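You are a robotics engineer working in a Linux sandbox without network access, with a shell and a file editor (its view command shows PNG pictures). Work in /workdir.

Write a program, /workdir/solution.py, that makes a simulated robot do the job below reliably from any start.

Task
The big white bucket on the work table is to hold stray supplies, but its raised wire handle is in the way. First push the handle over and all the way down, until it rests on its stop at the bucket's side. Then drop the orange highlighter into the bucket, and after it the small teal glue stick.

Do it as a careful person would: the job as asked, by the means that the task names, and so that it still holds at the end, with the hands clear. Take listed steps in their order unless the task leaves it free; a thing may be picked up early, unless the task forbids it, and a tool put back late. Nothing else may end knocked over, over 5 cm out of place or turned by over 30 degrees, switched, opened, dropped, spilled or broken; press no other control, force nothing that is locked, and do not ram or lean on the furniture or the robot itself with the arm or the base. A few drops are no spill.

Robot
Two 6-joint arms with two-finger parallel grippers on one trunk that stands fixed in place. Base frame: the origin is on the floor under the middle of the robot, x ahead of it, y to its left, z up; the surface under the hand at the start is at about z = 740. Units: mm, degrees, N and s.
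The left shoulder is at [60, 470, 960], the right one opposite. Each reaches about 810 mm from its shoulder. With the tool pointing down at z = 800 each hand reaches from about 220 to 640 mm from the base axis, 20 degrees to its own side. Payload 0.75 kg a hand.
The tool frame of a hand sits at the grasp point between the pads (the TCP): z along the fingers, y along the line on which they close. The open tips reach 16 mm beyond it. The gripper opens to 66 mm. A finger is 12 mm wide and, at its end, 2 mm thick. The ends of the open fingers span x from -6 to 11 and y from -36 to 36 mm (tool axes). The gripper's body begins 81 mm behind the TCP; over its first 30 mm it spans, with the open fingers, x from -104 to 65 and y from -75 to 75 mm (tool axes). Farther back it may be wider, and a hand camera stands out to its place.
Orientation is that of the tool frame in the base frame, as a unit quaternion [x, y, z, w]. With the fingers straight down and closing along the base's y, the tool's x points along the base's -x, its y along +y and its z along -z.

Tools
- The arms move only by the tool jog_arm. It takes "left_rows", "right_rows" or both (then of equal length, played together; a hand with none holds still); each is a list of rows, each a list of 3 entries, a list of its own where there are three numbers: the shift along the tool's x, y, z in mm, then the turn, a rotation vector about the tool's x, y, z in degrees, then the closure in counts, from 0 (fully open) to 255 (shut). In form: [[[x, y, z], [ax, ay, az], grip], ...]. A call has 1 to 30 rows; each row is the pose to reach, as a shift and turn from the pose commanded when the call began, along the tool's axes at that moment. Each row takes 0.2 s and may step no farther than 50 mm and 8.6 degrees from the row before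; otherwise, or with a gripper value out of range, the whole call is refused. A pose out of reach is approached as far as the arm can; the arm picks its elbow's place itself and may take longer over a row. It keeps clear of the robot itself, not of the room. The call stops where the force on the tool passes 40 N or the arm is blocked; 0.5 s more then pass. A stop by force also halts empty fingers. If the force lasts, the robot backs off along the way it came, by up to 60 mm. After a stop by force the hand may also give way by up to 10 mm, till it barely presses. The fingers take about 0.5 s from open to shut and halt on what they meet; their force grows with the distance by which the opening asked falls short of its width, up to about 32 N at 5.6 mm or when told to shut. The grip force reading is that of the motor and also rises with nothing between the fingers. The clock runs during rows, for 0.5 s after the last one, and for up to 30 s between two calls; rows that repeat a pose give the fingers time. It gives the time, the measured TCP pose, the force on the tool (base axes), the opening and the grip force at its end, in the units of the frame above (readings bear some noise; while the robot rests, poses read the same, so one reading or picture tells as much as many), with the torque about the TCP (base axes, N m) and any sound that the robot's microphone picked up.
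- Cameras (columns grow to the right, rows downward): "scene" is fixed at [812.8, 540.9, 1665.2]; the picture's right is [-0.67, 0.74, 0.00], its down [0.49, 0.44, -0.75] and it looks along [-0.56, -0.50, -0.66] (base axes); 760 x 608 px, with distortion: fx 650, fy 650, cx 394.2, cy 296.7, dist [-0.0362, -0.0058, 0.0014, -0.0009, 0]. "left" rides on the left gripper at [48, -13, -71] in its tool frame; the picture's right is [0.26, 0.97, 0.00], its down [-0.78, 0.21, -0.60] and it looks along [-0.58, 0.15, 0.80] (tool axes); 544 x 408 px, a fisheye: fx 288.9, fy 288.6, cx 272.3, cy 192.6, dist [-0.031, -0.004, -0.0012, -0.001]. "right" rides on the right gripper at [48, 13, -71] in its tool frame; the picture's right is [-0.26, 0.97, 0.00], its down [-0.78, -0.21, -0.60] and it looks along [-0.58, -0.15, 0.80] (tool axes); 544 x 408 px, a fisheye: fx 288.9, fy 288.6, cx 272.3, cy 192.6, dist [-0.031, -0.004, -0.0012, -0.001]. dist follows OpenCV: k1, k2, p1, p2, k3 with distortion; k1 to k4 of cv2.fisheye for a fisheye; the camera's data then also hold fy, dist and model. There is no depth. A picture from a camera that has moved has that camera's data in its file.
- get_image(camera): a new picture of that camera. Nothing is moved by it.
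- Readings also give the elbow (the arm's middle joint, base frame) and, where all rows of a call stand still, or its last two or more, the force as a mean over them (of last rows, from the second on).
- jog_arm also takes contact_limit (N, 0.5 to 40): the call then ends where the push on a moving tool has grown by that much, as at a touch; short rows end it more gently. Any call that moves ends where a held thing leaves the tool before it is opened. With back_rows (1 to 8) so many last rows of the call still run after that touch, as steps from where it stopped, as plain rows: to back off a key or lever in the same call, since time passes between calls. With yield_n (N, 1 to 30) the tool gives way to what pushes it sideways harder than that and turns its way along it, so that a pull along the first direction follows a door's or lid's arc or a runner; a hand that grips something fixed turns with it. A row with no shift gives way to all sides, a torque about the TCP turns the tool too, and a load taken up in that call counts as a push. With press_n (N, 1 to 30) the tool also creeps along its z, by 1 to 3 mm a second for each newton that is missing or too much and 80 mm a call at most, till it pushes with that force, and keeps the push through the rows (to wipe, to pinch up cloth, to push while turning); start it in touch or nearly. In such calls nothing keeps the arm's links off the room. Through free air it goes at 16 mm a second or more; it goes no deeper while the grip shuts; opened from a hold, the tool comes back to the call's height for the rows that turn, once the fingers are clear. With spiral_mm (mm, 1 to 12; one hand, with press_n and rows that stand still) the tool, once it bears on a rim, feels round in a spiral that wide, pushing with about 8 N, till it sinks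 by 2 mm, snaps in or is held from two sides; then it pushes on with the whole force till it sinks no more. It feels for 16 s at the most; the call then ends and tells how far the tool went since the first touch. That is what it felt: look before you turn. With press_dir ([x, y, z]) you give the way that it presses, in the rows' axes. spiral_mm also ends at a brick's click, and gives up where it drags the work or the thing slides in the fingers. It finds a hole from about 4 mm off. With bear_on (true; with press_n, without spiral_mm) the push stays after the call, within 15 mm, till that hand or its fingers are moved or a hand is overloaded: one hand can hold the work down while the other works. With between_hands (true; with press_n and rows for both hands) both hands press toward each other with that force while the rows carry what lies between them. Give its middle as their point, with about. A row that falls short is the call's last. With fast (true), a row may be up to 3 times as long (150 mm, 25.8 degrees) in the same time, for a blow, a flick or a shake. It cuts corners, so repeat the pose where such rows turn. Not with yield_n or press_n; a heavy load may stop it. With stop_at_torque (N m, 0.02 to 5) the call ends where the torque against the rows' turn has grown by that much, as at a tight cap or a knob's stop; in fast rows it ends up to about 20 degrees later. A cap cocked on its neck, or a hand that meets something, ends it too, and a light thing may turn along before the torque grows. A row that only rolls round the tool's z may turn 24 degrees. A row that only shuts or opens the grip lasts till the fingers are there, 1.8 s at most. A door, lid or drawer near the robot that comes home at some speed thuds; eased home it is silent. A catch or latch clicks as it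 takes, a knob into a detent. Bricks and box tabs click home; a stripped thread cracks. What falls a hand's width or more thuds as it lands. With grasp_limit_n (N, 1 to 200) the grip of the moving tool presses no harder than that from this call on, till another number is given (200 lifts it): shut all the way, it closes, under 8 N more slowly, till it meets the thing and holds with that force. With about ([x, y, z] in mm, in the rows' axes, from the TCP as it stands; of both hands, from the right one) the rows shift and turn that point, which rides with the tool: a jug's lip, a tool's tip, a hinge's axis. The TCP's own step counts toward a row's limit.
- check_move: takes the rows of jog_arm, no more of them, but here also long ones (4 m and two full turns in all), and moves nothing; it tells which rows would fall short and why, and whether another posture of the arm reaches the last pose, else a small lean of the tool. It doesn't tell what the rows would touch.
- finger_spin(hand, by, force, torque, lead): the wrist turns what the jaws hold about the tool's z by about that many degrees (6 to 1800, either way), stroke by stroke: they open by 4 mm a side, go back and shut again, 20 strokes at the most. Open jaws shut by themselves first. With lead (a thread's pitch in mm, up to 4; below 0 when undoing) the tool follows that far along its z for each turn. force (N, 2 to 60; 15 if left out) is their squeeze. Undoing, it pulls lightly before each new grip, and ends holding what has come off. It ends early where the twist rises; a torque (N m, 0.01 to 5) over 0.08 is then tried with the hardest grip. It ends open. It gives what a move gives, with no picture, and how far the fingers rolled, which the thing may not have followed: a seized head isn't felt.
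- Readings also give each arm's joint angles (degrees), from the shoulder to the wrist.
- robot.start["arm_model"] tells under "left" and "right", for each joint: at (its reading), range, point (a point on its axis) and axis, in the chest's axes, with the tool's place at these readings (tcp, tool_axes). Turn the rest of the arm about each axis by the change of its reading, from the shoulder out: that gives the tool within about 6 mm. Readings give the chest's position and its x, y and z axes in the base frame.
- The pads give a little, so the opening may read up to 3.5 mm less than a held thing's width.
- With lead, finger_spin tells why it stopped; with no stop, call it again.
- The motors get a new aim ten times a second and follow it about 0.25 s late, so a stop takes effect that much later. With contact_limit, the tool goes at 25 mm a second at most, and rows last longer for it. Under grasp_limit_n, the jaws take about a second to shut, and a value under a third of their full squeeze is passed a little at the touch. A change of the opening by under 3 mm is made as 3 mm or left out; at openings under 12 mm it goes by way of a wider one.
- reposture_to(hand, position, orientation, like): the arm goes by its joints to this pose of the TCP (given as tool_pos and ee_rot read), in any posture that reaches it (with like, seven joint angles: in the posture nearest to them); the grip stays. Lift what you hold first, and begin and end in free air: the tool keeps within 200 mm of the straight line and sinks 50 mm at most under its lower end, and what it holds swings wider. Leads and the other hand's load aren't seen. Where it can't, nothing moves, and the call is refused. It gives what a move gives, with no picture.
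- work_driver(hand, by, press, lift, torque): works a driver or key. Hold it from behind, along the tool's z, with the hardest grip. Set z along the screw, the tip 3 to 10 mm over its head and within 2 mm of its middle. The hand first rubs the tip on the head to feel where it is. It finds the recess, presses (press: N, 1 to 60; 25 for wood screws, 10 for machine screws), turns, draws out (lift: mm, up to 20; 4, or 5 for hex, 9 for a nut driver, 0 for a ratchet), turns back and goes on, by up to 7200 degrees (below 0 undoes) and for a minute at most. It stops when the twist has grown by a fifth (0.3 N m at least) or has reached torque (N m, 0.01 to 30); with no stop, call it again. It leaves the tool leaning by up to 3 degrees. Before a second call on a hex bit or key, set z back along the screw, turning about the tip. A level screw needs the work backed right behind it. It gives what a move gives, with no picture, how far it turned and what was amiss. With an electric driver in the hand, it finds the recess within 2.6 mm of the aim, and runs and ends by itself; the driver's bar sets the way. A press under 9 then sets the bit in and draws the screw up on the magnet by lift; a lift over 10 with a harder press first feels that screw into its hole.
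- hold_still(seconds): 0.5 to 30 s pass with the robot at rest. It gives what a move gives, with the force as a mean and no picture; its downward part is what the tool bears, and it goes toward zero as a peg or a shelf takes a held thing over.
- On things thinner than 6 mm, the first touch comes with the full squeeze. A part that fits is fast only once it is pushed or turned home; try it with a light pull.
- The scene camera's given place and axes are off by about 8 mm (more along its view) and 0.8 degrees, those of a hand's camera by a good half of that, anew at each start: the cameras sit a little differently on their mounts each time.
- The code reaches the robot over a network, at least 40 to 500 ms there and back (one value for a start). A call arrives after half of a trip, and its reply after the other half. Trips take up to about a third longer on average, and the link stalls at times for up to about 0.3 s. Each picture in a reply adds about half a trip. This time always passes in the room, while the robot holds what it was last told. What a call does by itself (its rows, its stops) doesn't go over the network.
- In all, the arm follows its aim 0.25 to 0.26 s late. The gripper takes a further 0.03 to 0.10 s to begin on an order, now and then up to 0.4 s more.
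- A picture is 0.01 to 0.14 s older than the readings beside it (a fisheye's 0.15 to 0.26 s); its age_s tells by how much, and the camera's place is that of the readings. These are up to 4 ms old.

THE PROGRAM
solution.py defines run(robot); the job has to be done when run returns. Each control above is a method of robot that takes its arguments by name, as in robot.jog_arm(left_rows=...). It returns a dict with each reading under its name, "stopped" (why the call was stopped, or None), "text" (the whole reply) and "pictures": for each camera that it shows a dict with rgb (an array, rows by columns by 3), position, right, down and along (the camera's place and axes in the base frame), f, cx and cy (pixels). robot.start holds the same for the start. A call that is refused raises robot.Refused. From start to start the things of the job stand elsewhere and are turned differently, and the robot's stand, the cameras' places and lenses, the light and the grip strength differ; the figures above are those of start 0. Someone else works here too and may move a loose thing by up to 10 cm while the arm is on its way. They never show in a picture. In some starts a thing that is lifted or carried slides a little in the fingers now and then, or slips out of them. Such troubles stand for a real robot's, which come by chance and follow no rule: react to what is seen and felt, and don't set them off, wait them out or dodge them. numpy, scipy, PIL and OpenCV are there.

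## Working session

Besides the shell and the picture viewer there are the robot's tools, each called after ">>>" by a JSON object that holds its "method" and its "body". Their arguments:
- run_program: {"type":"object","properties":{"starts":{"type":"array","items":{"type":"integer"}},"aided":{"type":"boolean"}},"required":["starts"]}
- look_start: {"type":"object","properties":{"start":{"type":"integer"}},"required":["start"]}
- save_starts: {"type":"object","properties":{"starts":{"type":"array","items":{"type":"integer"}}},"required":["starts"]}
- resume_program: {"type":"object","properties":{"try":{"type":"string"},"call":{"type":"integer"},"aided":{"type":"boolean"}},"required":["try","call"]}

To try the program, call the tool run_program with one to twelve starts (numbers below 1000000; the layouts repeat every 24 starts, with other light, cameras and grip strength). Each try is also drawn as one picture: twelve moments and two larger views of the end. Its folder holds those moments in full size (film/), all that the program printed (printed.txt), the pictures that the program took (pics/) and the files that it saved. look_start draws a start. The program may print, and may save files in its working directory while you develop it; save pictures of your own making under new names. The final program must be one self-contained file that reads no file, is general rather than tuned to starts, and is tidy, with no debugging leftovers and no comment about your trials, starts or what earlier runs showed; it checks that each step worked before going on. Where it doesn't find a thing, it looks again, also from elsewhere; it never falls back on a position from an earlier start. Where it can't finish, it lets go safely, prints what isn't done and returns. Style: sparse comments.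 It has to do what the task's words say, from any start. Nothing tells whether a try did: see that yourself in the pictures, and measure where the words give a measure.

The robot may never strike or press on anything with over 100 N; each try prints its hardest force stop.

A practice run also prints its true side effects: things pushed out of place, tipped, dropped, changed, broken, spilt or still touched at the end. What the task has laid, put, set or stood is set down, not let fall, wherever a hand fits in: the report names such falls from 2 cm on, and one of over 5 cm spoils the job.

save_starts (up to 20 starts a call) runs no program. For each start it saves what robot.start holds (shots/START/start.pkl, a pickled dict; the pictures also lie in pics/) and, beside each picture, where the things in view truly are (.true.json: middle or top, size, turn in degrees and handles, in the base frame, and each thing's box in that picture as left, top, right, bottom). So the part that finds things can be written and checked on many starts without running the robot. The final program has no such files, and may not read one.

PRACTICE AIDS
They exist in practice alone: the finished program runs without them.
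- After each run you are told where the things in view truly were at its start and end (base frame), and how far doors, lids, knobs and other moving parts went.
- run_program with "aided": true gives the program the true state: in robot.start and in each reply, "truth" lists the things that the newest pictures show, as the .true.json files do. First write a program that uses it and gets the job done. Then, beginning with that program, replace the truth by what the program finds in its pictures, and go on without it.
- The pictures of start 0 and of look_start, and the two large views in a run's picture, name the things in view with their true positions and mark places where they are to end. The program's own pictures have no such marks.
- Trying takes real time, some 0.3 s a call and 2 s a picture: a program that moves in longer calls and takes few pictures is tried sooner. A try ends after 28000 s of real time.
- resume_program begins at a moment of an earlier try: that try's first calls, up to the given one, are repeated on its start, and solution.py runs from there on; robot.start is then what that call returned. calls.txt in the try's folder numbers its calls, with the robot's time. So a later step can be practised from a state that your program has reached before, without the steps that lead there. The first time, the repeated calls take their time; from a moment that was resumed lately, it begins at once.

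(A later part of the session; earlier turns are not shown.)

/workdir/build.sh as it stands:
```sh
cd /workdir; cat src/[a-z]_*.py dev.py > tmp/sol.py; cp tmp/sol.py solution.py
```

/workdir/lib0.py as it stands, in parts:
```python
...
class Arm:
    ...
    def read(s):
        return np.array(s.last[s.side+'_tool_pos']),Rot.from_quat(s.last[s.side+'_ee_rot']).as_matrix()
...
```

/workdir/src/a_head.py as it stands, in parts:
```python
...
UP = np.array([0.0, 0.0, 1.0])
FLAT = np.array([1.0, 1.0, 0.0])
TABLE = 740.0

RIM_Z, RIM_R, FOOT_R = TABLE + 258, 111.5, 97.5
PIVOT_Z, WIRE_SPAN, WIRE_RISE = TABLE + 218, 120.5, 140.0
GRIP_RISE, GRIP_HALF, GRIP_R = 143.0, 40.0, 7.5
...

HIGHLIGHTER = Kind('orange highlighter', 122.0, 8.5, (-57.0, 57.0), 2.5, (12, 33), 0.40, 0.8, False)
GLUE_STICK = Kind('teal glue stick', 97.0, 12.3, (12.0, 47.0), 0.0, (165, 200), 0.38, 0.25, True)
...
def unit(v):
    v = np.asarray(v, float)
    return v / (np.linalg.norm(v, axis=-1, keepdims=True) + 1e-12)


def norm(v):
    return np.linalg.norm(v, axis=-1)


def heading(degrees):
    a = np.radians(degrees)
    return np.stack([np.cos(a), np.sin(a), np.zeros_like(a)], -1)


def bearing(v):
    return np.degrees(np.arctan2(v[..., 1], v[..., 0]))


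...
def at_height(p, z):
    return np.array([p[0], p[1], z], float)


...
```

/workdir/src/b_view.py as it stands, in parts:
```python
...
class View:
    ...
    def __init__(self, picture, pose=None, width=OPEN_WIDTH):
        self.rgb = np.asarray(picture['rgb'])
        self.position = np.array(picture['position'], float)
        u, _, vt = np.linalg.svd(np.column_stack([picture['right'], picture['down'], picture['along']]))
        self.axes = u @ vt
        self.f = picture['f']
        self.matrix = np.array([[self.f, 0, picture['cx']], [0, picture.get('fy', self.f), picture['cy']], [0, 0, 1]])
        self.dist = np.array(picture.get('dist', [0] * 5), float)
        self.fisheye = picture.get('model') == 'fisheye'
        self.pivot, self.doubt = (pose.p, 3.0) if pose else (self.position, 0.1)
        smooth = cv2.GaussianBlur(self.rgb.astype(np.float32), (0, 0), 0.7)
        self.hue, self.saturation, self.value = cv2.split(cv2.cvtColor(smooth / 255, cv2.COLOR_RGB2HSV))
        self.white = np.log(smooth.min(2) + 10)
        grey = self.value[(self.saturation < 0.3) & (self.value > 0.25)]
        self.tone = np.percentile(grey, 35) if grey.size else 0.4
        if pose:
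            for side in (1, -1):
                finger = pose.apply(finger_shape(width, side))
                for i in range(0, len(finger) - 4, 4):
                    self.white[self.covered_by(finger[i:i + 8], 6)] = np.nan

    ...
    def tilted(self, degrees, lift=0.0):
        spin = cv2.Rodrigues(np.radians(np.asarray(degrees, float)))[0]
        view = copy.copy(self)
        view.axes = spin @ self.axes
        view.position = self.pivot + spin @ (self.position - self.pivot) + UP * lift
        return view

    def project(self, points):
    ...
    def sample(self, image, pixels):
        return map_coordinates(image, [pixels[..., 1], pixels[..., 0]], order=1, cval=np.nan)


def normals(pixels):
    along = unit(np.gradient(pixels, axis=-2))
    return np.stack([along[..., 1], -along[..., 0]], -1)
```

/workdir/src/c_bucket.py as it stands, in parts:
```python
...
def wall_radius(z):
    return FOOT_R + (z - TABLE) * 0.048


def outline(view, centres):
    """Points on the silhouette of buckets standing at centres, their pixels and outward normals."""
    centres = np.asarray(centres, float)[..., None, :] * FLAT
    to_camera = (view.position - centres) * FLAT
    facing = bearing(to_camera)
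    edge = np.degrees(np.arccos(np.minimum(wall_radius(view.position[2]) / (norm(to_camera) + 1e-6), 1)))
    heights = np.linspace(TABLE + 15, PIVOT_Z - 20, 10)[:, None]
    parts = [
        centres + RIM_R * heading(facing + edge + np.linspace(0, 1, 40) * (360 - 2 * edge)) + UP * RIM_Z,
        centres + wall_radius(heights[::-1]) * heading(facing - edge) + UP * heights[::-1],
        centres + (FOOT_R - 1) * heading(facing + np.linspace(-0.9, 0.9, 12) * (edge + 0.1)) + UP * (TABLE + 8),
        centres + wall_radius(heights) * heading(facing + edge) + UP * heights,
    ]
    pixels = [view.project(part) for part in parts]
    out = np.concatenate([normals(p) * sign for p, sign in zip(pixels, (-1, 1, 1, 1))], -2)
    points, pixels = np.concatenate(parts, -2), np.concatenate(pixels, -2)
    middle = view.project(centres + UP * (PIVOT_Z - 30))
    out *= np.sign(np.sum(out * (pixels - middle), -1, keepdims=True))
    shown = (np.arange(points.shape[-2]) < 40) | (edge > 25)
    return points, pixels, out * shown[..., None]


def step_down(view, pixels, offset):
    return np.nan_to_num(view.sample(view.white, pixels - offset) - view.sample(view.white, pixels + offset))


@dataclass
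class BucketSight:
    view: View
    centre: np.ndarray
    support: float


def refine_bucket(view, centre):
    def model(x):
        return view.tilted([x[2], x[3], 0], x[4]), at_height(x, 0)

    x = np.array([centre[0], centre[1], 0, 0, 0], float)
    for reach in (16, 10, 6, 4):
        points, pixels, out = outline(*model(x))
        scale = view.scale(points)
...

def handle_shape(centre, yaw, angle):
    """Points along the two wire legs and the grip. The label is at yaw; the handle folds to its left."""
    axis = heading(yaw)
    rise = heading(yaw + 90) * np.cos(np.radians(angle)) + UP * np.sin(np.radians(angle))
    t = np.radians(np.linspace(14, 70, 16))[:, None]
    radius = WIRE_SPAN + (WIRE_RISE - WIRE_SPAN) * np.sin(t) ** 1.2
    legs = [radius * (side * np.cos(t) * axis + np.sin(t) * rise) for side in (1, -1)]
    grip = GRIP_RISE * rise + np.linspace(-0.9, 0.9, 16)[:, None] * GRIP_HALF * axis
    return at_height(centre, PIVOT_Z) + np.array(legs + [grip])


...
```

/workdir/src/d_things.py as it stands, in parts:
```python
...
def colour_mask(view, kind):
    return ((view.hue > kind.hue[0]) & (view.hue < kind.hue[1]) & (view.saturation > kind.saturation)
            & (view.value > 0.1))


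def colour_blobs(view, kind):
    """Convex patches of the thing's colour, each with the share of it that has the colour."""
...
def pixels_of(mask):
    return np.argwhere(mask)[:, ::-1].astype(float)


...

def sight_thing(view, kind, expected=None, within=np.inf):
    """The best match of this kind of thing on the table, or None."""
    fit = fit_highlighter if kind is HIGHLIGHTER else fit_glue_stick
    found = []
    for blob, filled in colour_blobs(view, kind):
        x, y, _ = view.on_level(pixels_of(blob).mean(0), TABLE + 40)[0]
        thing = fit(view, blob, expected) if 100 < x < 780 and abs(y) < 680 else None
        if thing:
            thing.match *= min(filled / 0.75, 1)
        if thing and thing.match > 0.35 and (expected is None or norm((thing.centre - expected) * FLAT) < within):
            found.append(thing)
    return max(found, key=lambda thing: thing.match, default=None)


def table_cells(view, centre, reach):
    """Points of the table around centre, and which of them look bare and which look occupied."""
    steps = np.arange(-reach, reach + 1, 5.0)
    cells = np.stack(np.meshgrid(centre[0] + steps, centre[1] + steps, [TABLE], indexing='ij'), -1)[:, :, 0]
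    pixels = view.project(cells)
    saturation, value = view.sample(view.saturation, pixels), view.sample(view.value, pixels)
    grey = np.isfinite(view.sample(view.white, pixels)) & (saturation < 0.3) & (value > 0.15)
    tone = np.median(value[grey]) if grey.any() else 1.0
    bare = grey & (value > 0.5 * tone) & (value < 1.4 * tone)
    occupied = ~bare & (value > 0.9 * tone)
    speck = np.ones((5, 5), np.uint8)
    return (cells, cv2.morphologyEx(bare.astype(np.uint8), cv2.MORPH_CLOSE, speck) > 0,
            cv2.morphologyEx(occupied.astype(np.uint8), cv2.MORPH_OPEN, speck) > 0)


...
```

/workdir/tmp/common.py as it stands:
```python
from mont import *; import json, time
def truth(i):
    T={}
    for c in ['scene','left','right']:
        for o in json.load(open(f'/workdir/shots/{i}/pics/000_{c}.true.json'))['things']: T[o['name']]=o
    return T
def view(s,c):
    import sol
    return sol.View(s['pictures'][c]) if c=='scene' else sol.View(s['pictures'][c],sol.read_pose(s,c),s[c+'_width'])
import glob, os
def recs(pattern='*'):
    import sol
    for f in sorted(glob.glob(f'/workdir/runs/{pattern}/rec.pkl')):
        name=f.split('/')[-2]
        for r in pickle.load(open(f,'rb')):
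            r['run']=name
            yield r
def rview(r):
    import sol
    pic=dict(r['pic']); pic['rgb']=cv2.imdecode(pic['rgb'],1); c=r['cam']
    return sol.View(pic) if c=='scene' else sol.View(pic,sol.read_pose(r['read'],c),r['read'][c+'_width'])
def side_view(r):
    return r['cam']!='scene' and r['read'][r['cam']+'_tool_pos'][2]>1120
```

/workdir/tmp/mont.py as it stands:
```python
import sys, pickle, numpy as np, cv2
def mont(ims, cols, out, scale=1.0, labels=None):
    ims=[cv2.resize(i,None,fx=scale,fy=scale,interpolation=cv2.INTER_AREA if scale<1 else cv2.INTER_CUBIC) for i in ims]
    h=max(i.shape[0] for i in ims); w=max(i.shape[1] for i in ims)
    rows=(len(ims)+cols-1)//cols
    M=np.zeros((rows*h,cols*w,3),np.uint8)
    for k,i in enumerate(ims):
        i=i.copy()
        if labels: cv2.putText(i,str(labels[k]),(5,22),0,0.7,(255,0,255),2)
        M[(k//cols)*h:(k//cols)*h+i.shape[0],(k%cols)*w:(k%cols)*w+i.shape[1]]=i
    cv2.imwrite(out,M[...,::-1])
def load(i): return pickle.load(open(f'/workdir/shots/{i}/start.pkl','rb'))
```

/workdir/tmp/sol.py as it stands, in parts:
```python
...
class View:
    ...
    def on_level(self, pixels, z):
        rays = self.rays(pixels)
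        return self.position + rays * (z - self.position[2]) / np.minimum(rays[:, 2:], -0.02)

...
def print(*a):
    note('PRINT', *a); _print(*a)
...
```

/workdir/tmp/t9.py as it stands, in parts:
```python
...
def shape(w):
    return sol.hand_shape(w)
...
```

View /workdir/tmp/m.png

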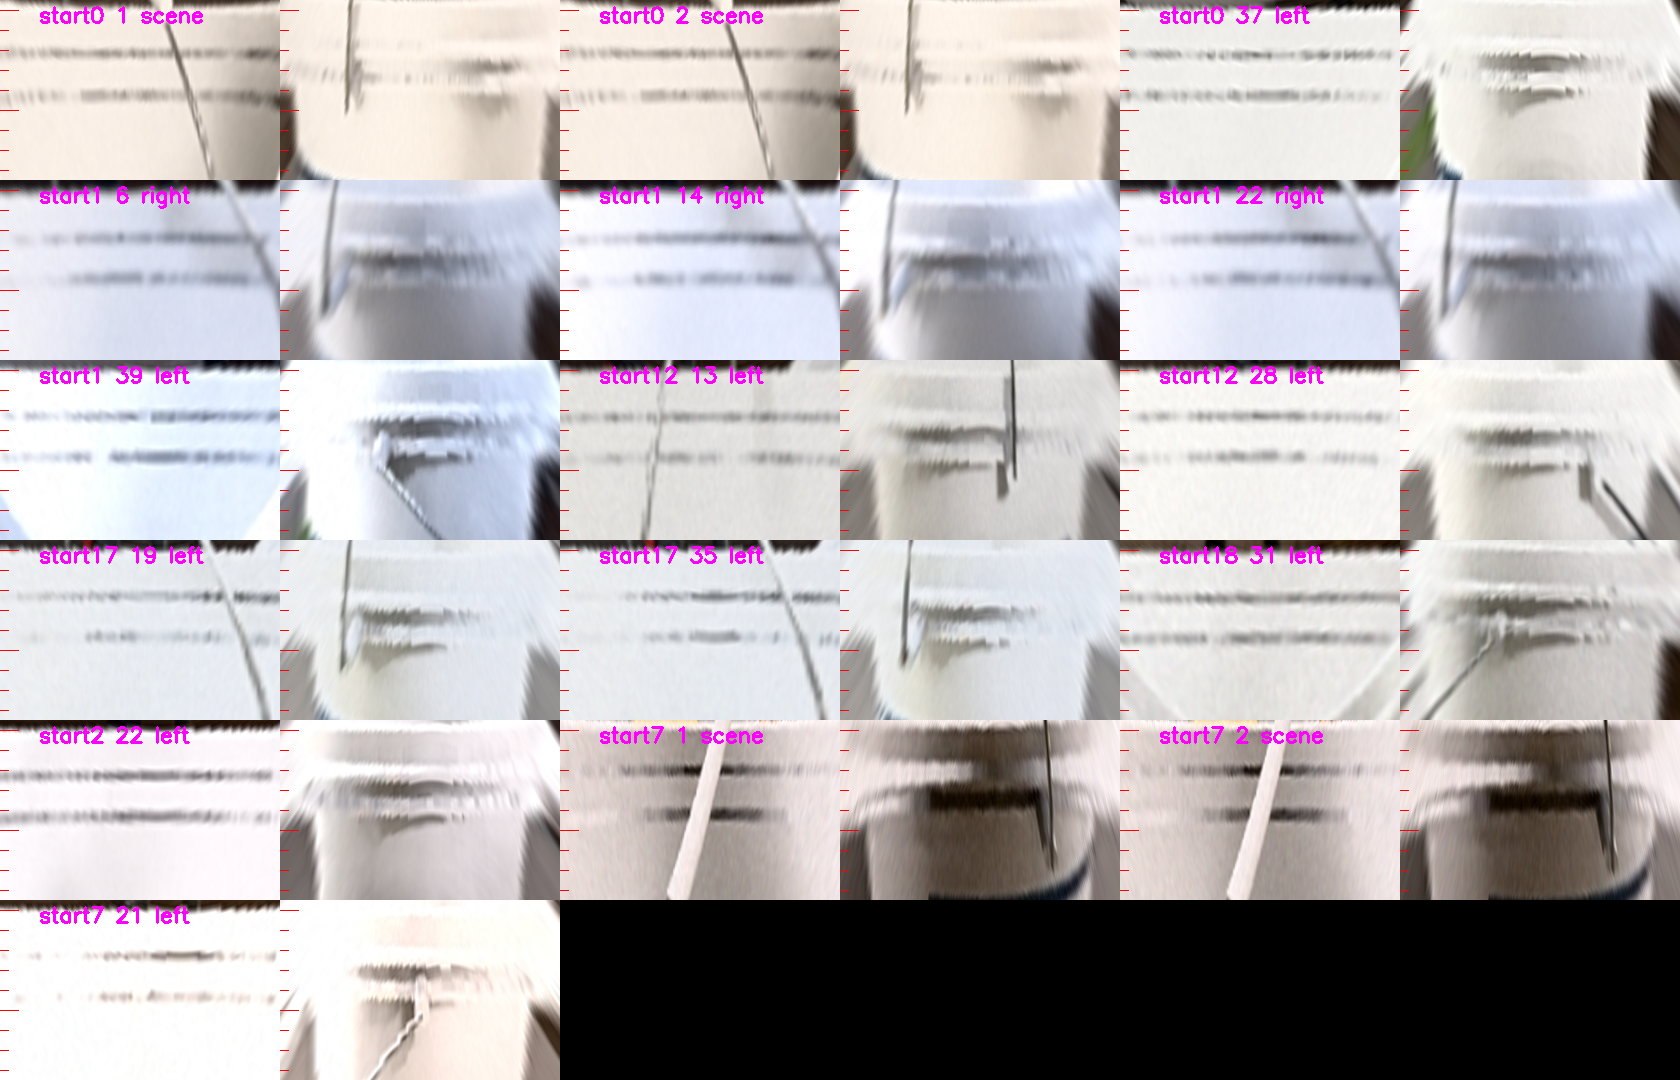

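```bash
cd /workdir; python - <<'E'
p='src/c_bucket.py'; s=open(p).read()
a=s.index('def outline('); b=s.index('def handle_shape(')
new='''def outline(view, centres):
    """Points on the silhouette of buckets standing at centres, their pixels and outward normals."""
    centres = np.asarray(centres, float)[..., None, :] * FLAT
    to_camera = (view.position - centres) * FLAT
    facing = bearing(to_camera)
    edge = np.degrees(np.arccos(np.minimum(wall_radius(view.position[2]) / (norm(to_camera) + 1e-6), 1)))
    heights = np.linspace(TABLE + 15, PIVOT_Z - 20, 10)[:, None]
    parts = [
        centres + RIM_R * heading(facing + edge + np.linspace(0, 1, 24) * (360 - 2 * edge)) + UP * RIM_Z,
        centres + wall_radius(heights[::-1]) * heading(facing - edge) + UP * heights[::-1],
        centres + (FOOT_R - 1) * heading(facing + np.linspace(-0.9, 0.9, 12) * (edge + 0.1)) + UP * (TABLE + 8),
        centres + wall_radius(heights) * heading(facing + edge) + UP * heights,
    ]
    pixels = [view.project(part) for part in parts]
    out = np.concatenate([normals(p) for p in pixels], -2)
    points, pixels = np.concatenate(parts, -2), np.concatenate(pixels, -2)
    middle = view.project(centres + UP * (PIVOT_Z - 30))
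    out *= np.sign(np.sum(out * (pixels - middle), -1, keepdims=True))
    shown = (np.arange(points.shape[-2]) < 24) | (edge > 25)
    return points, pixels, out * shown[..., None]


def far_wall(view, centres, heights):
    """Arcs on the inside of the wall opposite the camera."""
    centres = np.asarray(centres, float)[..., None, None, :] * FLAT
    around = heading(bearing(centres - view.position) + np.linspace(-55, 55, 14))
    return centres + INNER_R * around + UP * np.array(heights)[:, None, None]


def landmarks(view, centre):
    """The silhouette and the two dark rings: points, pixels, normals, and which are on a ring."""
    edge = outline(view, centre)
    rings = far_wall(view, centre, RING_Z)
    rings = rings, view.project(rings), normals(view.project(rings))
    points, pixels, across = (np.vstack([a, *b]) for a, b in zip(edge, rings))
    return points, pixels, across, np.arange(len(points)) >= len(edge[0])


def step_down(view, pixels, offset):
    return np.nan_to_num(view.sample(view.white, pixels - offset) - view.sample(view.white, pixels + offset))


def groove(view, pixels, offset):
    flanks = np.minimum(view.sample(view.white, pixels - offset), view.sample(view.white, pixels + offset))
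    return np.nan_to_num(flanks - view.sample(view.white, pixels))


@dataclass
class BucketSight:
    view: View
    centre: np.ndarray
    support: float


def refine_bucket(view, centre, tilt):
    def model(x):
        return view.tilted([x[2], x[3], 0], x[4]), at_height(x, 0)

    x = np.array([centre[0], centre[1], tilt[0], tilt[1], 0], float)
    for reach in (9, 7, 5, 4):
        points, pixels, across, on_ring = landmarks(*model(x))
        scale = view.scale(points)
        shifts = np.linspace(-reach, reach, 25)[:, None]
        found = pixels + (shifts * scale)[..., None] * across
        marks = np.where(on_ring, 2 * groove(view, found, 3.5 * across), step_down(view, found, 1.5 * across))
        best = np.argmax(np.minimum(marks, 1.5) - 0.004 * np.abs(shifts), 0), np.arange(len(points))
        found, weight = found[best], np.clip(marks[best] / 0.12, 0, 1)

        def misfit(x):
            gaps = np.sum((landmarks(*model(x))[1] - found) * across, -1) / scale
            return np.r_[gaps * weight / 1.5, x[2:4] / view.doubt, x[4] / 5]

        fit = least_squares(misfit, x, loss='soft_l1', x_scale=[5, 5, 1, 1, 5], max_nfev=6)
        x = fit.x
    view, centre = model(x)
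    close = np.abs(fit.fun[:-3]) < 1.2 * weight
    blemish = np.nan_to_num(view.sample(view.creases, view.project(far_wall(view, centre, PLAIN_Z)))).mean()
    return BucketSight(view, centre, float(np.mean(close * weight) * (1 - blemish)))


def sight_bucket(view, near=None):
    """The best match of the bucket's white silhouette and rings, or None."""
    if near is None:
        xs, ys = np.arange(250, 780, 10), np.arange(-560, 400, 10)
    else:
        xs, ys = (c + np.arange(-150, 151, 10) for c in near[:2])
    grid = np.stack(np.meshgrid(xs, ys, [0.0], indexing='ij'), -1)[:, :, 0]
    hinge = unit(np.cross(UP, grid.mean((0, 1)) - view.position))
    tilts = np.outer(np.arange(-6, 7, 2) if view.doubt > 1 else [0], hinge)
    creases = cv2.dilate(view.creases, np.ones((5, 5), np.uint8))
    scores = []
    for tilt in tilts:
        guess = view.tilted(tilt)
        points, pixels, out = outline(guess, grid)
        edges = np.clip(step_down(guess, pixels, 6 * guess.scale(points)[..., None] * out) / 0.25, -0.3, 1)
        rings, plain = (np.nan_to_num(guess.sample(creases, guess.project(far_wall(guess, grid, z)))).mean((-1, -2))
                        for z in (RING_Z, PLAIN_Z))
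        scores.append(edges.mean(-1) + 0.6 * (rings - plain))
    scores = np.array(scores)
    peaks = np.argwhere(scores == maximum_filter(scores, (3, 5, 5)))
    peaks = peaks[np.argsort(-scores[tuple(peaks.T)])[:5]]
    best = max((refine_bucket(view, grid[i, j], tilts[k]) for k, i, j in peaks), key=lambda sight: sight.support)
    return best if best.support > MIN_SUPPORT else None


'''
s=s[:a]+new+s[b:]
open(p,'w').write(s)
p='src/a_head.py'; s=open(p).read()
s=s.replace("""RIM_Z, RIM_R, FOOT_R = TABLE + 258, 111.5, 97.5
""","""RIM_Z, RIM_R, INNER_R, FOOT_R = TABLE + 258, 111.5, 106.0, 97.5
RING_Z, PLAIN_Z = (TABLE + 238, TABLE + 217), (TABLE + 227.5, TABLE + 205, TABLE + 195)
MIN_SUPPORT = 0.0
""")
open(p,'w').write(s)
p='src/b_view.py'; s=open(p).read()
s=s.replace("""        grey = self.value""","""        self.creases = np.clip(cv2.morphologyEx(self.white, cv2.MORPH_BLACKHAT, np.ones((7, 7), np.uint8)) / 0.08 - 0.3, 0, 1)
        grey = self.value""")
open(p,'w').write(s)
E
sh build.sh; cat > tmp/t10.py <<'E'
from common import *; import sol
np.set_printoptions(precision=1,suppress=True)
ims=[];labs=[]
for r in recs(sys.argv[1] if len(sys.argv)>1 else '*'):
    if not side_view(r): continue
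    v=rview(r); c=np.array(r['truth']['gesso bucket']['centre'])*[1,1,0]
    t=time.time(); s=sol.sight_bucket(v,c+[12,-9,0]); t=time.time()-t
    if len(sys.argv)<3 or not s or s.support<0.55: print(r['run'],r['n'],r['cam'],'tone %.2f'%v.tone,'found',s and ('%.2f'%s.support,s.centre-c),'%.1fs'%t)
    if not s: continue
    im=v.rgb.copy()
    for p in sol.landmarks(s.view,s.centre)[1]: cv2.circle(im,tuple(int(round(x)) for x in p),1,(255,0,0),-1)
    ims.append((s.support,im,f"{r['run']} {r['n']} {s.support:.2f}"))
ims.sort(key=lambda x:x[0])
mont([i[1] for i in ims[:12]],4,'m.png',0.75,[i[2] for i in ims])
E
cd tmp; python t10.py
```

```text
005_start0 6 right tone 0.58 found ('0.69', array([13.3, -2.7,  0. ])) 0.6s
005_start0 9 right tone 0.66 found ('0.60', array([ 10.9, -23.9,   0. ])) 0.6s
005_start0 13 right tone 0.62 found ('0.67', array([11.9,  2.9,  0. ])) 0.6s
005_start0 17 right tone 0.67 found ('0.74', array([ -1.8, -27.5,   0. ])) 0.6s
005_start0 30 right tone 0.63 found ('0.66', array([14.6, -8.2,  0. ])) 0.6s
005_start0 33 right tone 0.67 found ('0.53', array([ 10.7, -11.9,   0. ])) 0.6s
005_start0 37 left tone 0.51 found ('0.90', array([17.5, 22.8,  0. ])) 0.5s
006_start1 6 right tone 0.47 found ('0.88', array([ 4.5, -7.9,  0. ])) 0.6s
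006_start1 14 right tone 0.48 found ('0.89', array([ 5.4, -7.7,  0. ])) 0.6s
006_start1 22 right tone 0.48 found ('0.88', array([ 6. , -7.7,  0. ])) 0.5s
006_start1 32 right tone 0.49 found ('0.63', array([12.4, -0.6,  0. ])) 0.6s
006_start1 35 right tone 0.48 found ('0.41', array([11.8,  3.9,  0. ])) 0.6s
006_start1 39 left tone 0.46 found ('0.91', array([ 5.7, 20.6,  0. ])) 0.6s
006_start12 6 right tone 0.45 found ('0.69', array([-17. ,  -5.9,   0. ])) 0.6s
006_start12 9 right tone 0.45 found ('0.66', array([ 3.8, -4.1,  0. ])) 0.6s
006_start12 13 left tone 0.44 found ('0.82', array([ 6.9, 17.6,  0. ])) 0.6s
006_start12 24 right tone 0.47 found ('0.67', array([ -1.2, -25.5,   0. ])) 0.5s
006_start12 28 left tone 0.46 found ('0.86', array([10.7, 12.8,  0. ])) 0.6s
006_start17 6 right tone 0.58 found ('0.62', array([17.6, -8.1,  0. ])) 0.5s
006_start17 15 right tone 0.58 found ('0.68', array([  8.7, -13. ,   0. ])) 0.6s
006_start17 19 left tone 0.48 found ('0.77', array([ 6.2, -2.6,  0. ])) 0.6s
006_start17 23 right tone 0.60 found ('0.64', array([18.2, -5.6,  0. ])) 0.6s
006_start17 31 right tone 0.60 found ('0.67', array([  8.8, -11.3,   0. ])) 0.6s
006_start17 35 left tone 0.48 found ('0.73', array([ 4. , -0.1,  0. ])) 0.6s
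006_start17 39 right tone 0.56 found ('0.66', array([18.3, -7.3,  0. ])) 0.6s
006_start17 47 right tone 0.58 found ('0.67', array([  7.7, -14.3,   0. ])) 0.5s
006_start17 50 right tone 0.55 found ('0.72', array([18.1, -6.3,  0. ])) 0.5s
006_start18 6 right tone 0.68 found ('0.36', array([17.2, -2.6,  0. ])) 0.6s
006_start18 9 right tone 0.67 found ('0.62', array([-3.3, -1.2,  0. ])) 0.6s
006_start18 19 right tone 0.71 found ('0.37', array([ 7.7, -5.2,  0. ])) 0.6s
006_start18 22 right tone 0.69 found ('0.48', array([ 0.9, -9.7,  0. ])) 0.6s
006_start18 26 left tone 0.46 found ('0.53', array([ 2.5, 15.6,  0. ])) 0.5s
006_start18 31 left tone 0.45 found ('0.93', array([ 8.8, 23.7,  0. ])) 0.6s
006_start2 5 right tone 0.60 found ('0.69', array([-5.9, 15.5,  0. ])) 0.6s
006_start2 8 right tone 0.58 found ('0.75', array([-8. ,  9.5,  0. ])) 0.6s
006_start2 18 right tone 0.57 found ('0.69', array([-9.6, 14.2,  0. ])) 0.6s
006_start2 22 left tone 0.47 found ('0.91', array([ 1.5, 21.2,  0. ])) 0.6s
006_start7 6 right tone 0.51 found ('0.69', array([-4. ,  1.7,  0. ])) 0.6s
006_start7 17 right tone 0.49 found ('0.58', array([0.1, 0.4, 0. ])) 0.6s
006_start7 21 left tone 0.57 found ('0.85', array([-4.2, -3.5,  0. ])) 0.6s
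```

View /workdir/tmp/m.png

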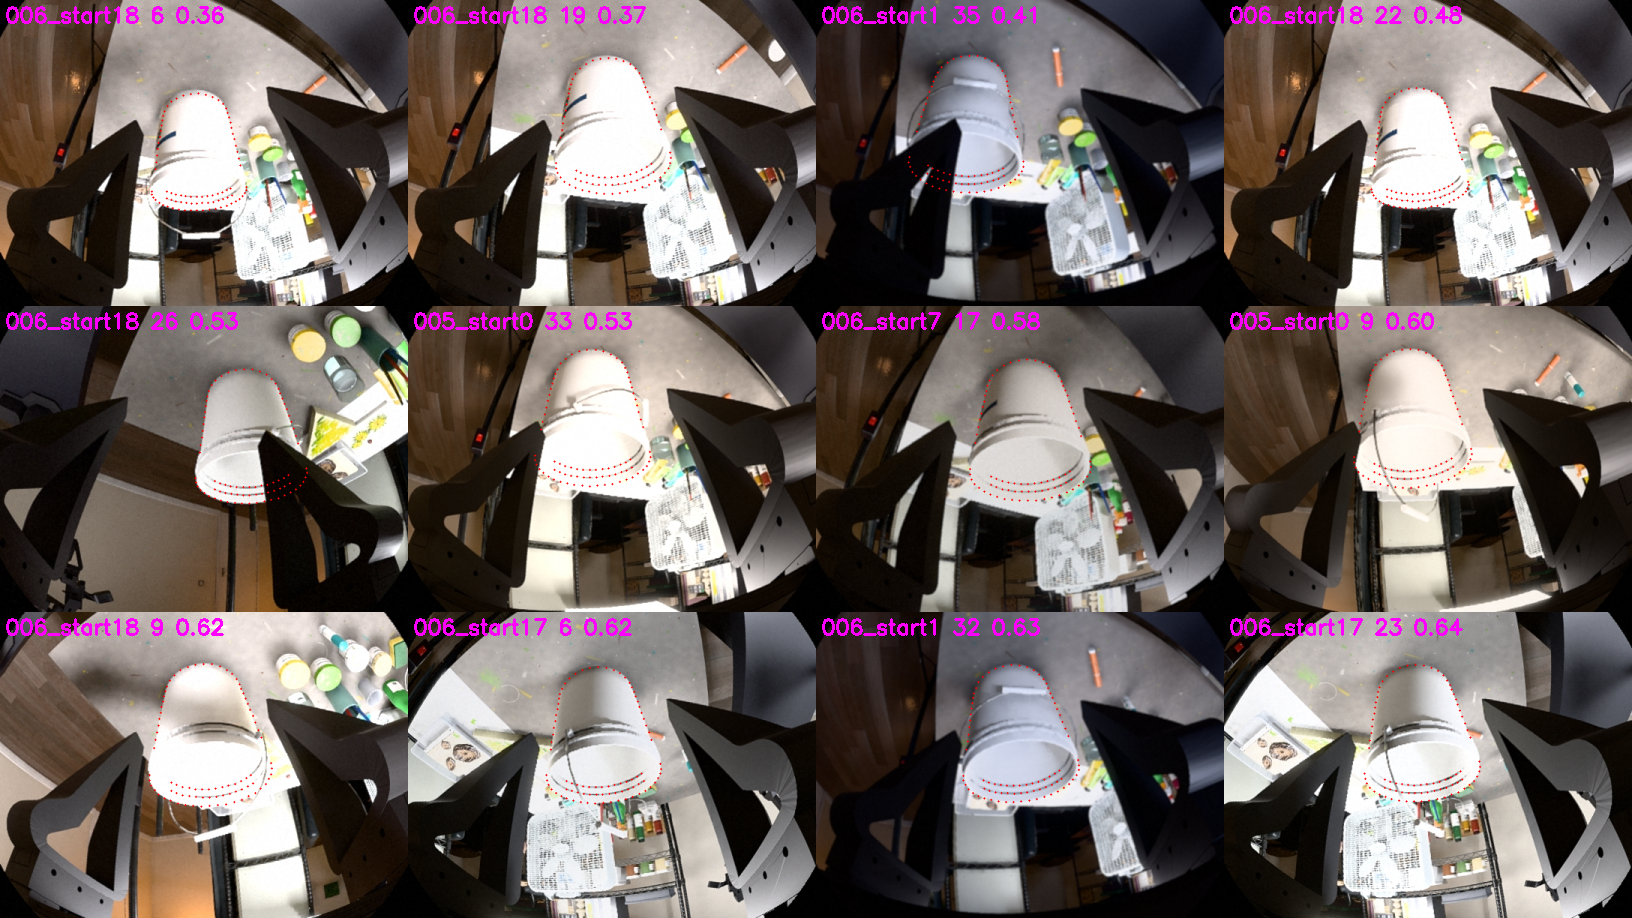

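```bash
cd /workdir/tmp; cat > t12.py <<'E'
from common import *; import sol
np.set_printoptions(precision=0,suppress=True)
good=[];bad=[]
def add(name,cam,s,c):
    e=sol.norm(s.centre-c)
    (good if e<45 else bad).append((round(s.support,2),name,cam,int(e)))
for i in range(40):
    st=load(i); c=np.array(truth(i)['gesso bucket']['centre'])*[1,1,0]
    for cam in ('scene','left','right'):
        if cam!='scene' and i>=24: continue
        v=view(st,cam); add(i,cam,sol.sight_bucket(v),c)
        if cam=='scene': add(i,'sceneX',sol.sight_bucket(v,c+[60,330,0]),c)
for r in recs():
    if r['cam']=='scene' and r['n']>2 or side_view(r):
        c=np.array(r['truth']['gesso bucket']['centre'])*[1,1,0]; v=rview(r)
        add(r['run'][4:]+' %d'%r['n'],r['cam'],sol.sight_bucket(v,c if r['cam']=='scene' else None),c)
good.sort(key=lambda g:g[0]); bad.sort(key=lambda g:-g[0])
print(len(good),'good lowest',good[:25]); print('scene err max',sorted([g[3] for g in good if g[2]=='scene'])[-10:])
print(len(bad),'bad highest',bad[:20]); print('bad scene',[b for b in bad if b[2]=='scene'])
E
time python t12.py
```

```text
163 good lowest [(0.17, 'start17 11', 'scene', 44), (0.18, 'start18 45', 'scene', 36), (0.19, 'start17 10', 'scene', 43), (0.19, 'start17 43', 'scene', 44), (0.19, 'start18 28', 'scene', 39), (0.21, 'start18 27', 'scene', 39), (0.24, 3, 'right', 18), (0.28, 21, 'left', 13), (0.29, 'start18 94', 'scene', 13), (0.32, 'start18 22', 'right', 23), (0.32, 'start18 111', 'scene', 21), (0.32, 'start2 11', 'scene', 4), (0.34, 'start18 6', 'right', 44), (0.35, 12, 'right', 6), (0.36, 'start18 54', 'scene', 21), (0.37, 'start1 35', 'right', 8), (0.4, 'start18 19', 'right', 7), (0.41, 'start1 57', 'scene', 12), (0.43, 'start0 33', 'right', 16), (0.43, 'start2 66', 'scene', 4), (0.47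, 'start1 64', 'scene', 12), (0.51, 2, 'scene', 4), (0.51, 'start2 73', 'scene', 4), (0.53, 'start18 26', 'left', 15), (0.54, 22, 'right', 14)]
scene err max [29, 29, 34, 36, 39, 39, 40, 43, 44, 44]
74 bad highest [(0.31, 15, 'right', 436), (0.31, 20, 'right', 500), (0.28, 10, 'sceneX', 389), (0.27, 35, 'sceneX', 490), (0.25, 12, 'left', 555), (0.25, 27, 'sceneX', 375), (0.24, 19, 'sceneX', 325), (0.24, 23, 'sceneX', 362), (0.24, 29, 'sceneX', 280), (0.23, 7, 'sceneX', 424), (0.23, 9, 'sceneX', 497), (0.23, 18, 'sceneX', 463), (0.23, 28, 'sceneX', 357), (0.22, 4, 'sceneX', 276), (0.22, 7, 'left', 422), (0.22, 12, 'sceneX', 253), (0.22, 37, 'sceneX', 191), (0.22, 'start12 68', 'scene', 192), (0.21, 8, 'sceneX', 423), (0.21, 13, 'sceneX', 319)]
bad scene [(0.22, 'start12 68', 'scene', 192), (0.21, 'start17 27', 'scene', 87), (0.2, 'start18 118', 'scene', 76)]
real	3m18.101s
user	3m14.305s
sys	0m2.120s
```

```bash
cd /workdir; sed -i 's/^MIN_SUPPORT = 0.0/MIN_SUPPORT = 0.34/' src/a_head.py; sh build.sh; cd tmp; cat > t13.py <<'E'
from common import *; import sol
np.set_printoptions(precision=2,suppress=True)
for r in recs('006_start18'):
    if r['n'] in (34,57,80,84,121,98,19):
        v=rview(r)
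        for name,kind in (('highlighter',sol.HIGHLIGHTER),('glue stick',sol.GLUE_STICK)):
            m=(v.hue>kind.hue[0]-8)&(v.hue<kind.hue[1]+8)&(v.saturation>0.25)&(v.value>0.5*v.tone)
            c=np.array(r['truth'][name]['centre']); px=v.project(c)
            yy,xx=np.mgrid[:408,:544]; m&=np.hypot(xx-px[0],yy-px[1])<70*v.scale(c)
            m=cv2.erode(m.astype(np.uint8),np.ones((3,3),np.uint8))>0
            if m.sum()>30: print(r['n'],name,m.sum(),'tone %.2f'%v.tone,*[np.percentile(a[m],[5,25,50,95]) for a in (v.hue,v.saturation,v.value)])
E
python t13.py
```

```text
19 highlighter 302 tone 0.71 [17.88 19.07 20.14 22.53] [0.38 0.43 0.52 0.71] [0.63 0.82 0.96 1.  ]
34 highlighter 1745 tone 0.44 [19.61 22.25 23.32 24.81] [0.51 0.62 0.71 0.79] [0.49 0.7  0.83 0.93]
34 glue stick 128 tone 0.44 [171.31 181.72 183.55 185.58] [0.35 0.4  0.47 0.65] [0.24 0.38 0.5  0.67]
57 highlighter 1072 tone 0.76 [19.39 21.39 22.89 24.27] [0.29 0.35 0.39 0.46] [0.84 0.95 0.99 1.  ]
57 glue stick 344 tone 0.76 [179.87 180.62 181.87 183.85] [0.41 0.48 0.58 0.65] [0.57 0.6  0.69 1.  ]
80 highlighter 6390 tone 0.69 [18.02 19.05 19.83 23.49] [0.33 0.41 0.48 0.79] [0.7  0.96 0.99 1.  ]
80 glue stick 497 tone 0.69 [175.87 179.34 181.97 183.56] [0.45 0.55 0.62 0.69] [0.51 0.56 0.6  0.67]
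84 highlighter 12978 tone 0.62 [18.07 19.71 20.56 24.7 ] [0.38 0.48 0.54 0.84] [0.55 0.89 0.99 1.  ]
98 glue stick 1185 tone 0.51 [178.72 182.38 183.75 186.43] [0.35 0.53 0.63 0.75] [0.29 0.42 0.67 0.88]
121 glue stick 861 tone 0.69 [180.03 181.76 183.11 185.03] [0.4  0.52 0.56 0.69] [0.43 0.61 0.96 1.  ]
```

```bash
cd /workdir/tmp; cat > t14.py <<'E'
from common import *; import sol
ims=[];labs=[]
for r in recs():
    if (r['run'][4:],r['n']) in (('start18',1),('start18',94),('start18',54),('start17',1),('start17',10),('start2',11),('start12',68),('start1',57),('start2',66)):
        ims.append(rview(r).rgb); labs.append(r['run']+' %d'%r['n'])
mont(ims,3,'m.png',0.6,labs)
E
python t14.py
```

```text
(no output)
```

View /workdir/tmp/m.png

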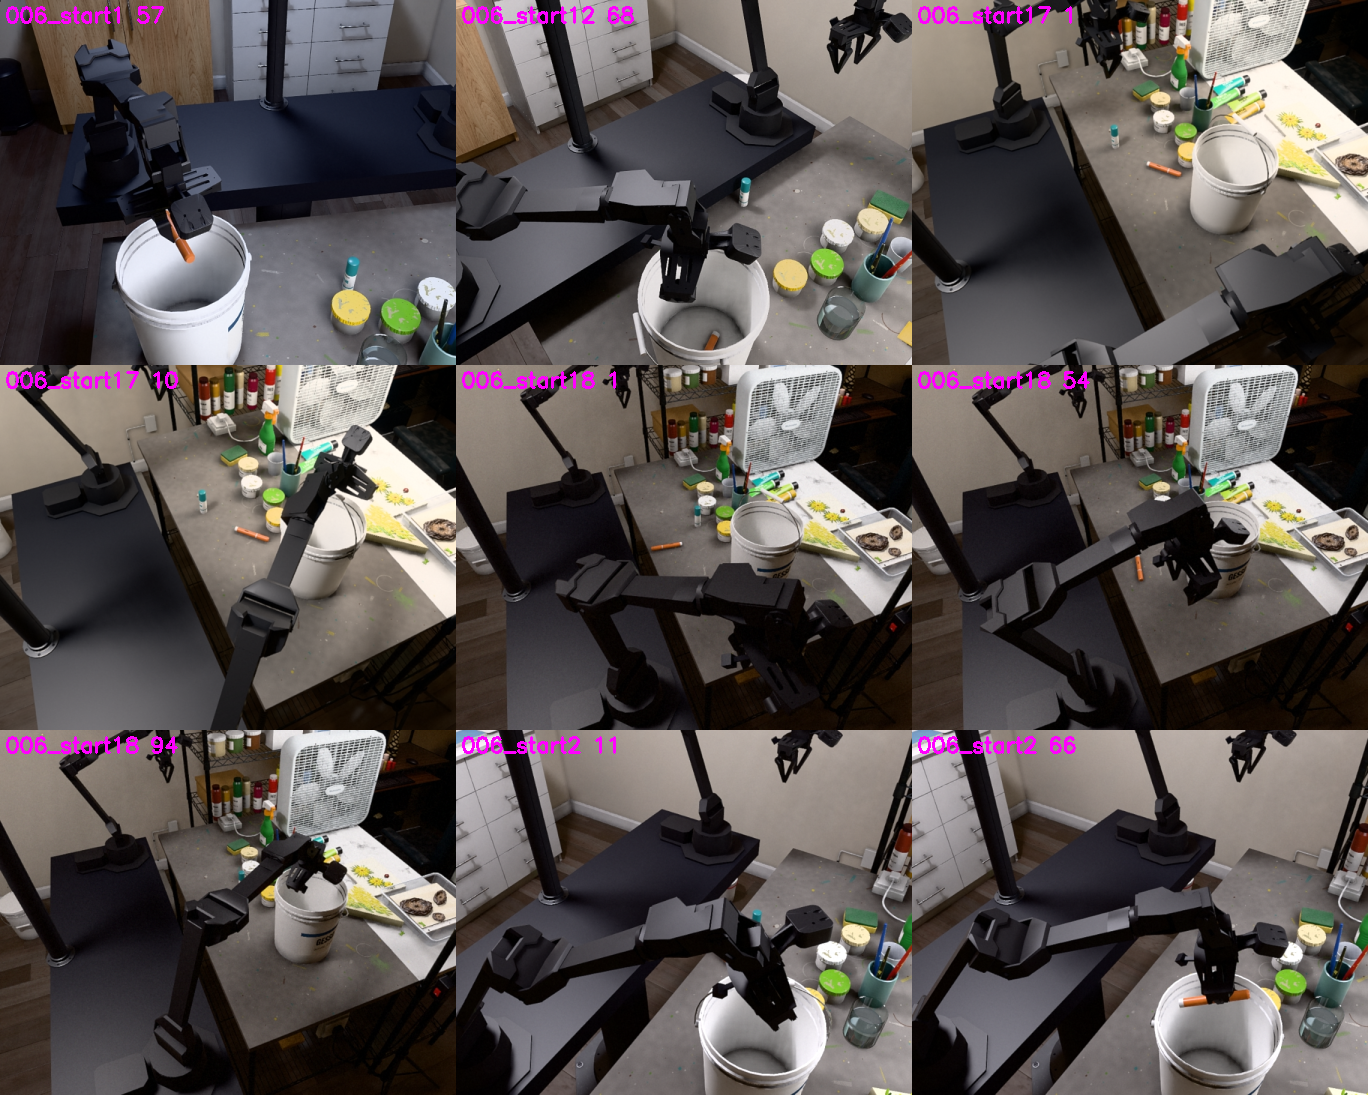

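```bash
cd /workdir; python - <<'E'
p='src/d_things.py'; s=open(p).read()
s=s.replace('''    return ((view.hue > kind.hue[0]) & (view.hue < kind.hue[1]) & (view.saturation > kind.saturation)
            & (view.value > 0.1))
''','''    needed = kind.saturation * np.interp(view.value, (0.8, 0.97), (1, 0.6))
    return (view.hue > kind.hue[0]) & (view.hue < kind.hue[1]) & (view.saturation > needed) & (view.value > 0.1)
''')
a=s.index('def sight_thing('); b=s.index('def table_cells(')
s=s[:a]+'''def sight_things(view, kind, expected=None):
    """Matches of this kind of thing on the table, the best first."""
    fit = fit_highlighter if kind is HIGHLIGHTER else fit_glue_stick
    found = []
    for blob, filled in colour_blobs(view, kind):
        x, y, _ = view.on_level(pixels_of(blob).mean(0), TABLE + 40)[0]
        thing = fit(view, blob, expected) if 100 < x < 780 and abs(y) < 680 else None
        if thing:
            thing.match *= min(filled / 0.75, 1)
            found.append(thing)
    return sorted((thing for thing in found if thing.match > MIN_MATCH), key=lambda thing: -thing.match)


'''+s[b:]
open(p,'w').write(s)
p='src/a_head.py'; s=open(p).read()
s=s.replace("MIN_SUPPORT = 0.34\n","MIN_SUPPORT, MIN_MATCH = 0.34, 0.2\n").replace("(12, 33)","(12, 35)")
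open(p,'w').write(s)
E
sh build.sh; cd tmp; cat > t15.py <<'E'
from common import *; import sol
np.set_printoptions(precision=0,suppress=True)
K={'highlighter':sol.HIGHLIGHTER,'glue stick':sol.GLUE_STICK}
good={k:[] for k in K}; bad={k:[] for k in K}
def ev(name,cam,v,T):
    for k,kind in K.items():
        if k not in T: continue
        c=np.array(T[k]['centre']); b=np.array(T['gesso bucket']['centre'])
        if c[2]>800 or sol.norm((c-b)*sol.FLAT)<110: held=True
        else: held=False
        for t in sol.sight_things(v,kind):
            e=sol.norm((t.centre-c)*sol.FLAT)
            near=sol.norm(v.project(t.centre)-v.project(c))<90*v.scale(c)
            if held and near: continue
            px=v.project(t.centre).astype(int)
            crop=cv2.copyMakeBorder(v.rgb,200,200,200,200,0)[np.clip(px[1],-100,700)+140:np.clip(px[1],-100,700)+260,np.clip(px[0],-100,860)+140:np.clip(px[0],-100,860)+260]
            (good if e<60 else bad)[k].append((round(t.match,2),name,cam,t.centre[:2].astype(int).tolist(),'S' if t.standing else 'L',crop))
for i in range(40):
    st=load(i)
    for cam in ('scene','left','right'): ev(i,cam,view(st,cam),truth(i))
for r in recs(): ev(r['run'][4:]+' %d'%r['n'],r['cam'],rview(r),r['truth'])
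ims=[];labs=[]
for k in K:
    good[k].sort(key=lambda g:g[0]); bad[k].sort(key=lambda g:-g[0])
    print(k,len(good[k]),'good',np.percentile([g[0] for g in good[k]],[2,5,10,25,50])*100,len(bad[k]),'bad')
    for g in bad[k][:14]: print('  bad',g[:5])
    for L in (bad[k][:12],good[k][:12]):
        L=L+[L[-1]]*(12-len(L))
        ims+=[g[5] if g[5].shape[:2]==(120,120) else np.zeros((120,120,3),np.uint8) for g in L]; labs+=[g[0] for g in L]
mont(ims,12,'m.png',1.1,labs)
E
time python t15.py
```

```text
highlighter 222 good [43. 44. 60. 77. 84.] 15 bad
  bad (np.float64(0.86), 'start0 9', 'right', [373, 113], 'L')
  bad (np.float64(0.82), 17, 'right', [483, 93], 'L')
  bad (np.float64(0.46), 5, 'left', [813, 446], 'L')
  bad (np.float64(0.46), 29, 'left', [803, 448], 'L')
  bad (np.float64(0.43), 'start12 13', 'left', [741, 410], 'L')
  bad (np.float64(0.42), 19, 'scene', [634, 565], 'L')
  bad (np.float64(0.36), 10, 'left', [757, 367], 'L')
  bad (np.float64(0.36), 31, 'left', [816, 611], 'L')
  bad (np.float64(0.35), 12, 'left', [783, 613], 'L')
  bad (np.float64(0.35), 30, 'left', [800, 441], 'L')
  bad (np.float64(0.34), 5, 'left', [782, 506], 'L')
  bad (np.float64(0.3), 29, 'left', [767, 512], 'L')
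  bad (np.float64(0.27), 'start12 28', 'left', [737, 389], 'L')
  bad (np.float64(0.26), 18, 'right', [355, -488], 'L')
glue stick 238 good [30. 53. 59. 67. 77.] 142 bad
  bad (np.float64(0.76), 14, 'right', [339, 312], 'S')
  bad (np.float64(0.75), 'start12 13', 'left', [715, 427], 'S')
  bad (np.float64(0.68), 20, 'left', [309, 293], 'S')
  bad (np.float64(0.64), 'start12 33', 'left', [767, 479], 'L')
  bad (np.float64(0.64), 'start12 44', 'left', [712, 493], 'L')
  bad (np.float64(0.64), 'start2 5', 'right', [320, 319], 'L')
  bad (np.float64(0.61), 20, 'left', [686, 340], 'S')
  bad (np.float64(0.6), 'start12 33', 'left', [687, 423], 'S')
  bad (np.float64(0.59), 'start1 39', 'left', [750, 335], 'L')
  bad (np.float64(0.59), 'start7 121', 'right', [690, 413], 'L')
  bad (np.float64(0.58), 'start12 13', 'left', [642, 429], 'S')
  bad (np.float64(0.58), 'start7 57', 'right', [733, 406], 'L')
  bad (np.float64(0.57), 'start7 69', 'right', [694, 416], 'L')
  bad (np.float64(0.56), 'start1 67', 'right', [823, 302], 'L')
real	0m30.453s
user	0m27.972s
sys	0m3.037s
```

View /workdir/tmp/m.png

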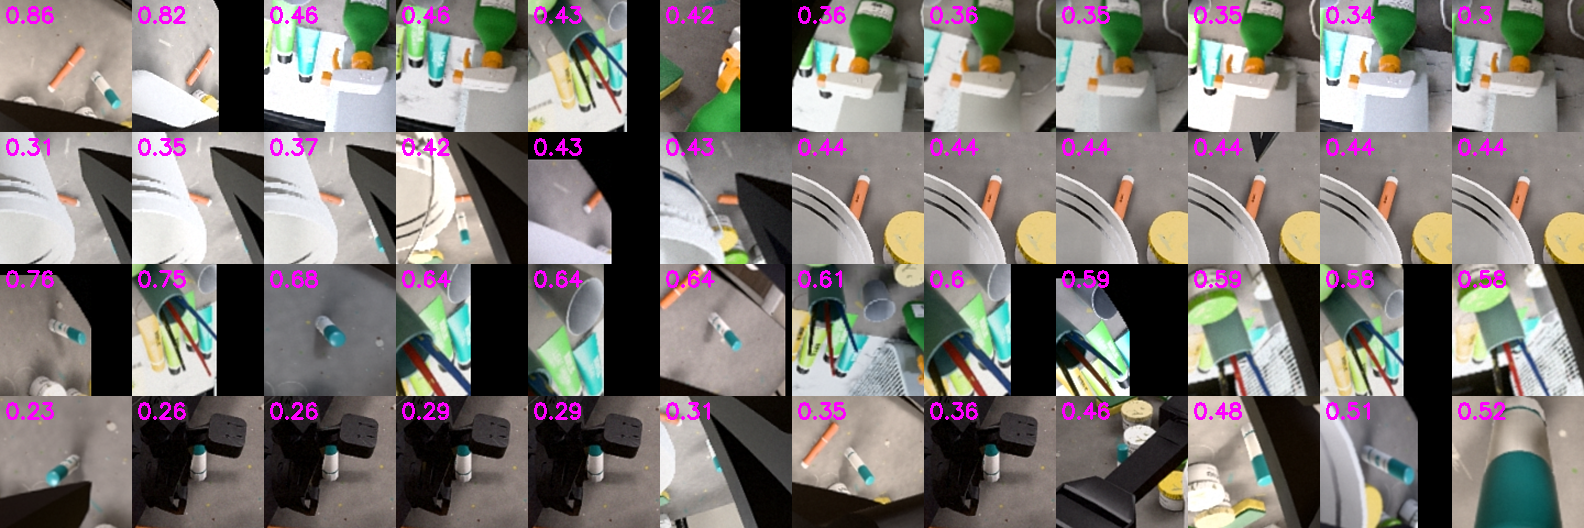

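```bash
cd /workdir; sed -i 's/if 100 < x < 780 and abs(y) < 680/if 150 < x < 630 and abs(y) < 650/' src/d_things.py; sh build.sh; cd tmp; sed -i 's/(good if e<60 else bad)/(good if e<90 else bad)/' t15.py; python t15.py
```

```text
highlighter 224 good [43. 44. 61. 77. 84.] 2 bad
  bad (np.float64(0.26), 18, 'right', [355, -488], 'L')
  bad (np.float64(0.22), 33, 'scene', [607, 482], 'L')
glue stick 244 good [31. 51. 58. 66. 76.] 71 bad
  bad (np.float64(0.56), 'start12 85', 'scene', [567, 375], 'L')
  bad (np.float64(0.54), 37, 'scene', [585, 209], 'L')
  bad (np.float64(0.54), 'start12 68', 'scene', [567, 374], 'L')
  bad (np.float64(0.54), 'start12 157', 'scene', [567, 374], 'L')
  bad (np.float64(0.54), 'start12 195', 'scene', [566, 375], 'L')
  bad (np.float64(0.54), 'start2 31', 'left', [388, 350], 'L')
  bad (np.float64(0.54), 'start7 60', 'right', [244, 344], 'L')
  bad (np.float64(0.54), 'start7 100', 'right', [245, 340], 'L')
  bad (np.float64(0.53), 'start12 1', 'scene', [566, 374], 'L')
  bad (np.float64(0.53), 'start7 125', 'right', [246, 347], 'L')
  bad (np.float64(0.52), 'start12 122', 'scene', [566, 374], 'L')
  bad (np.float64(0.51), 12, 'scene', [566, 373], 'L')
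  bad (np.float64(0.51), 'start12 2', 'scene', [566, 375], 'L')
  bad (np.float64(0.51), 'start7 74', 'right', [246, 342], 'L')
```

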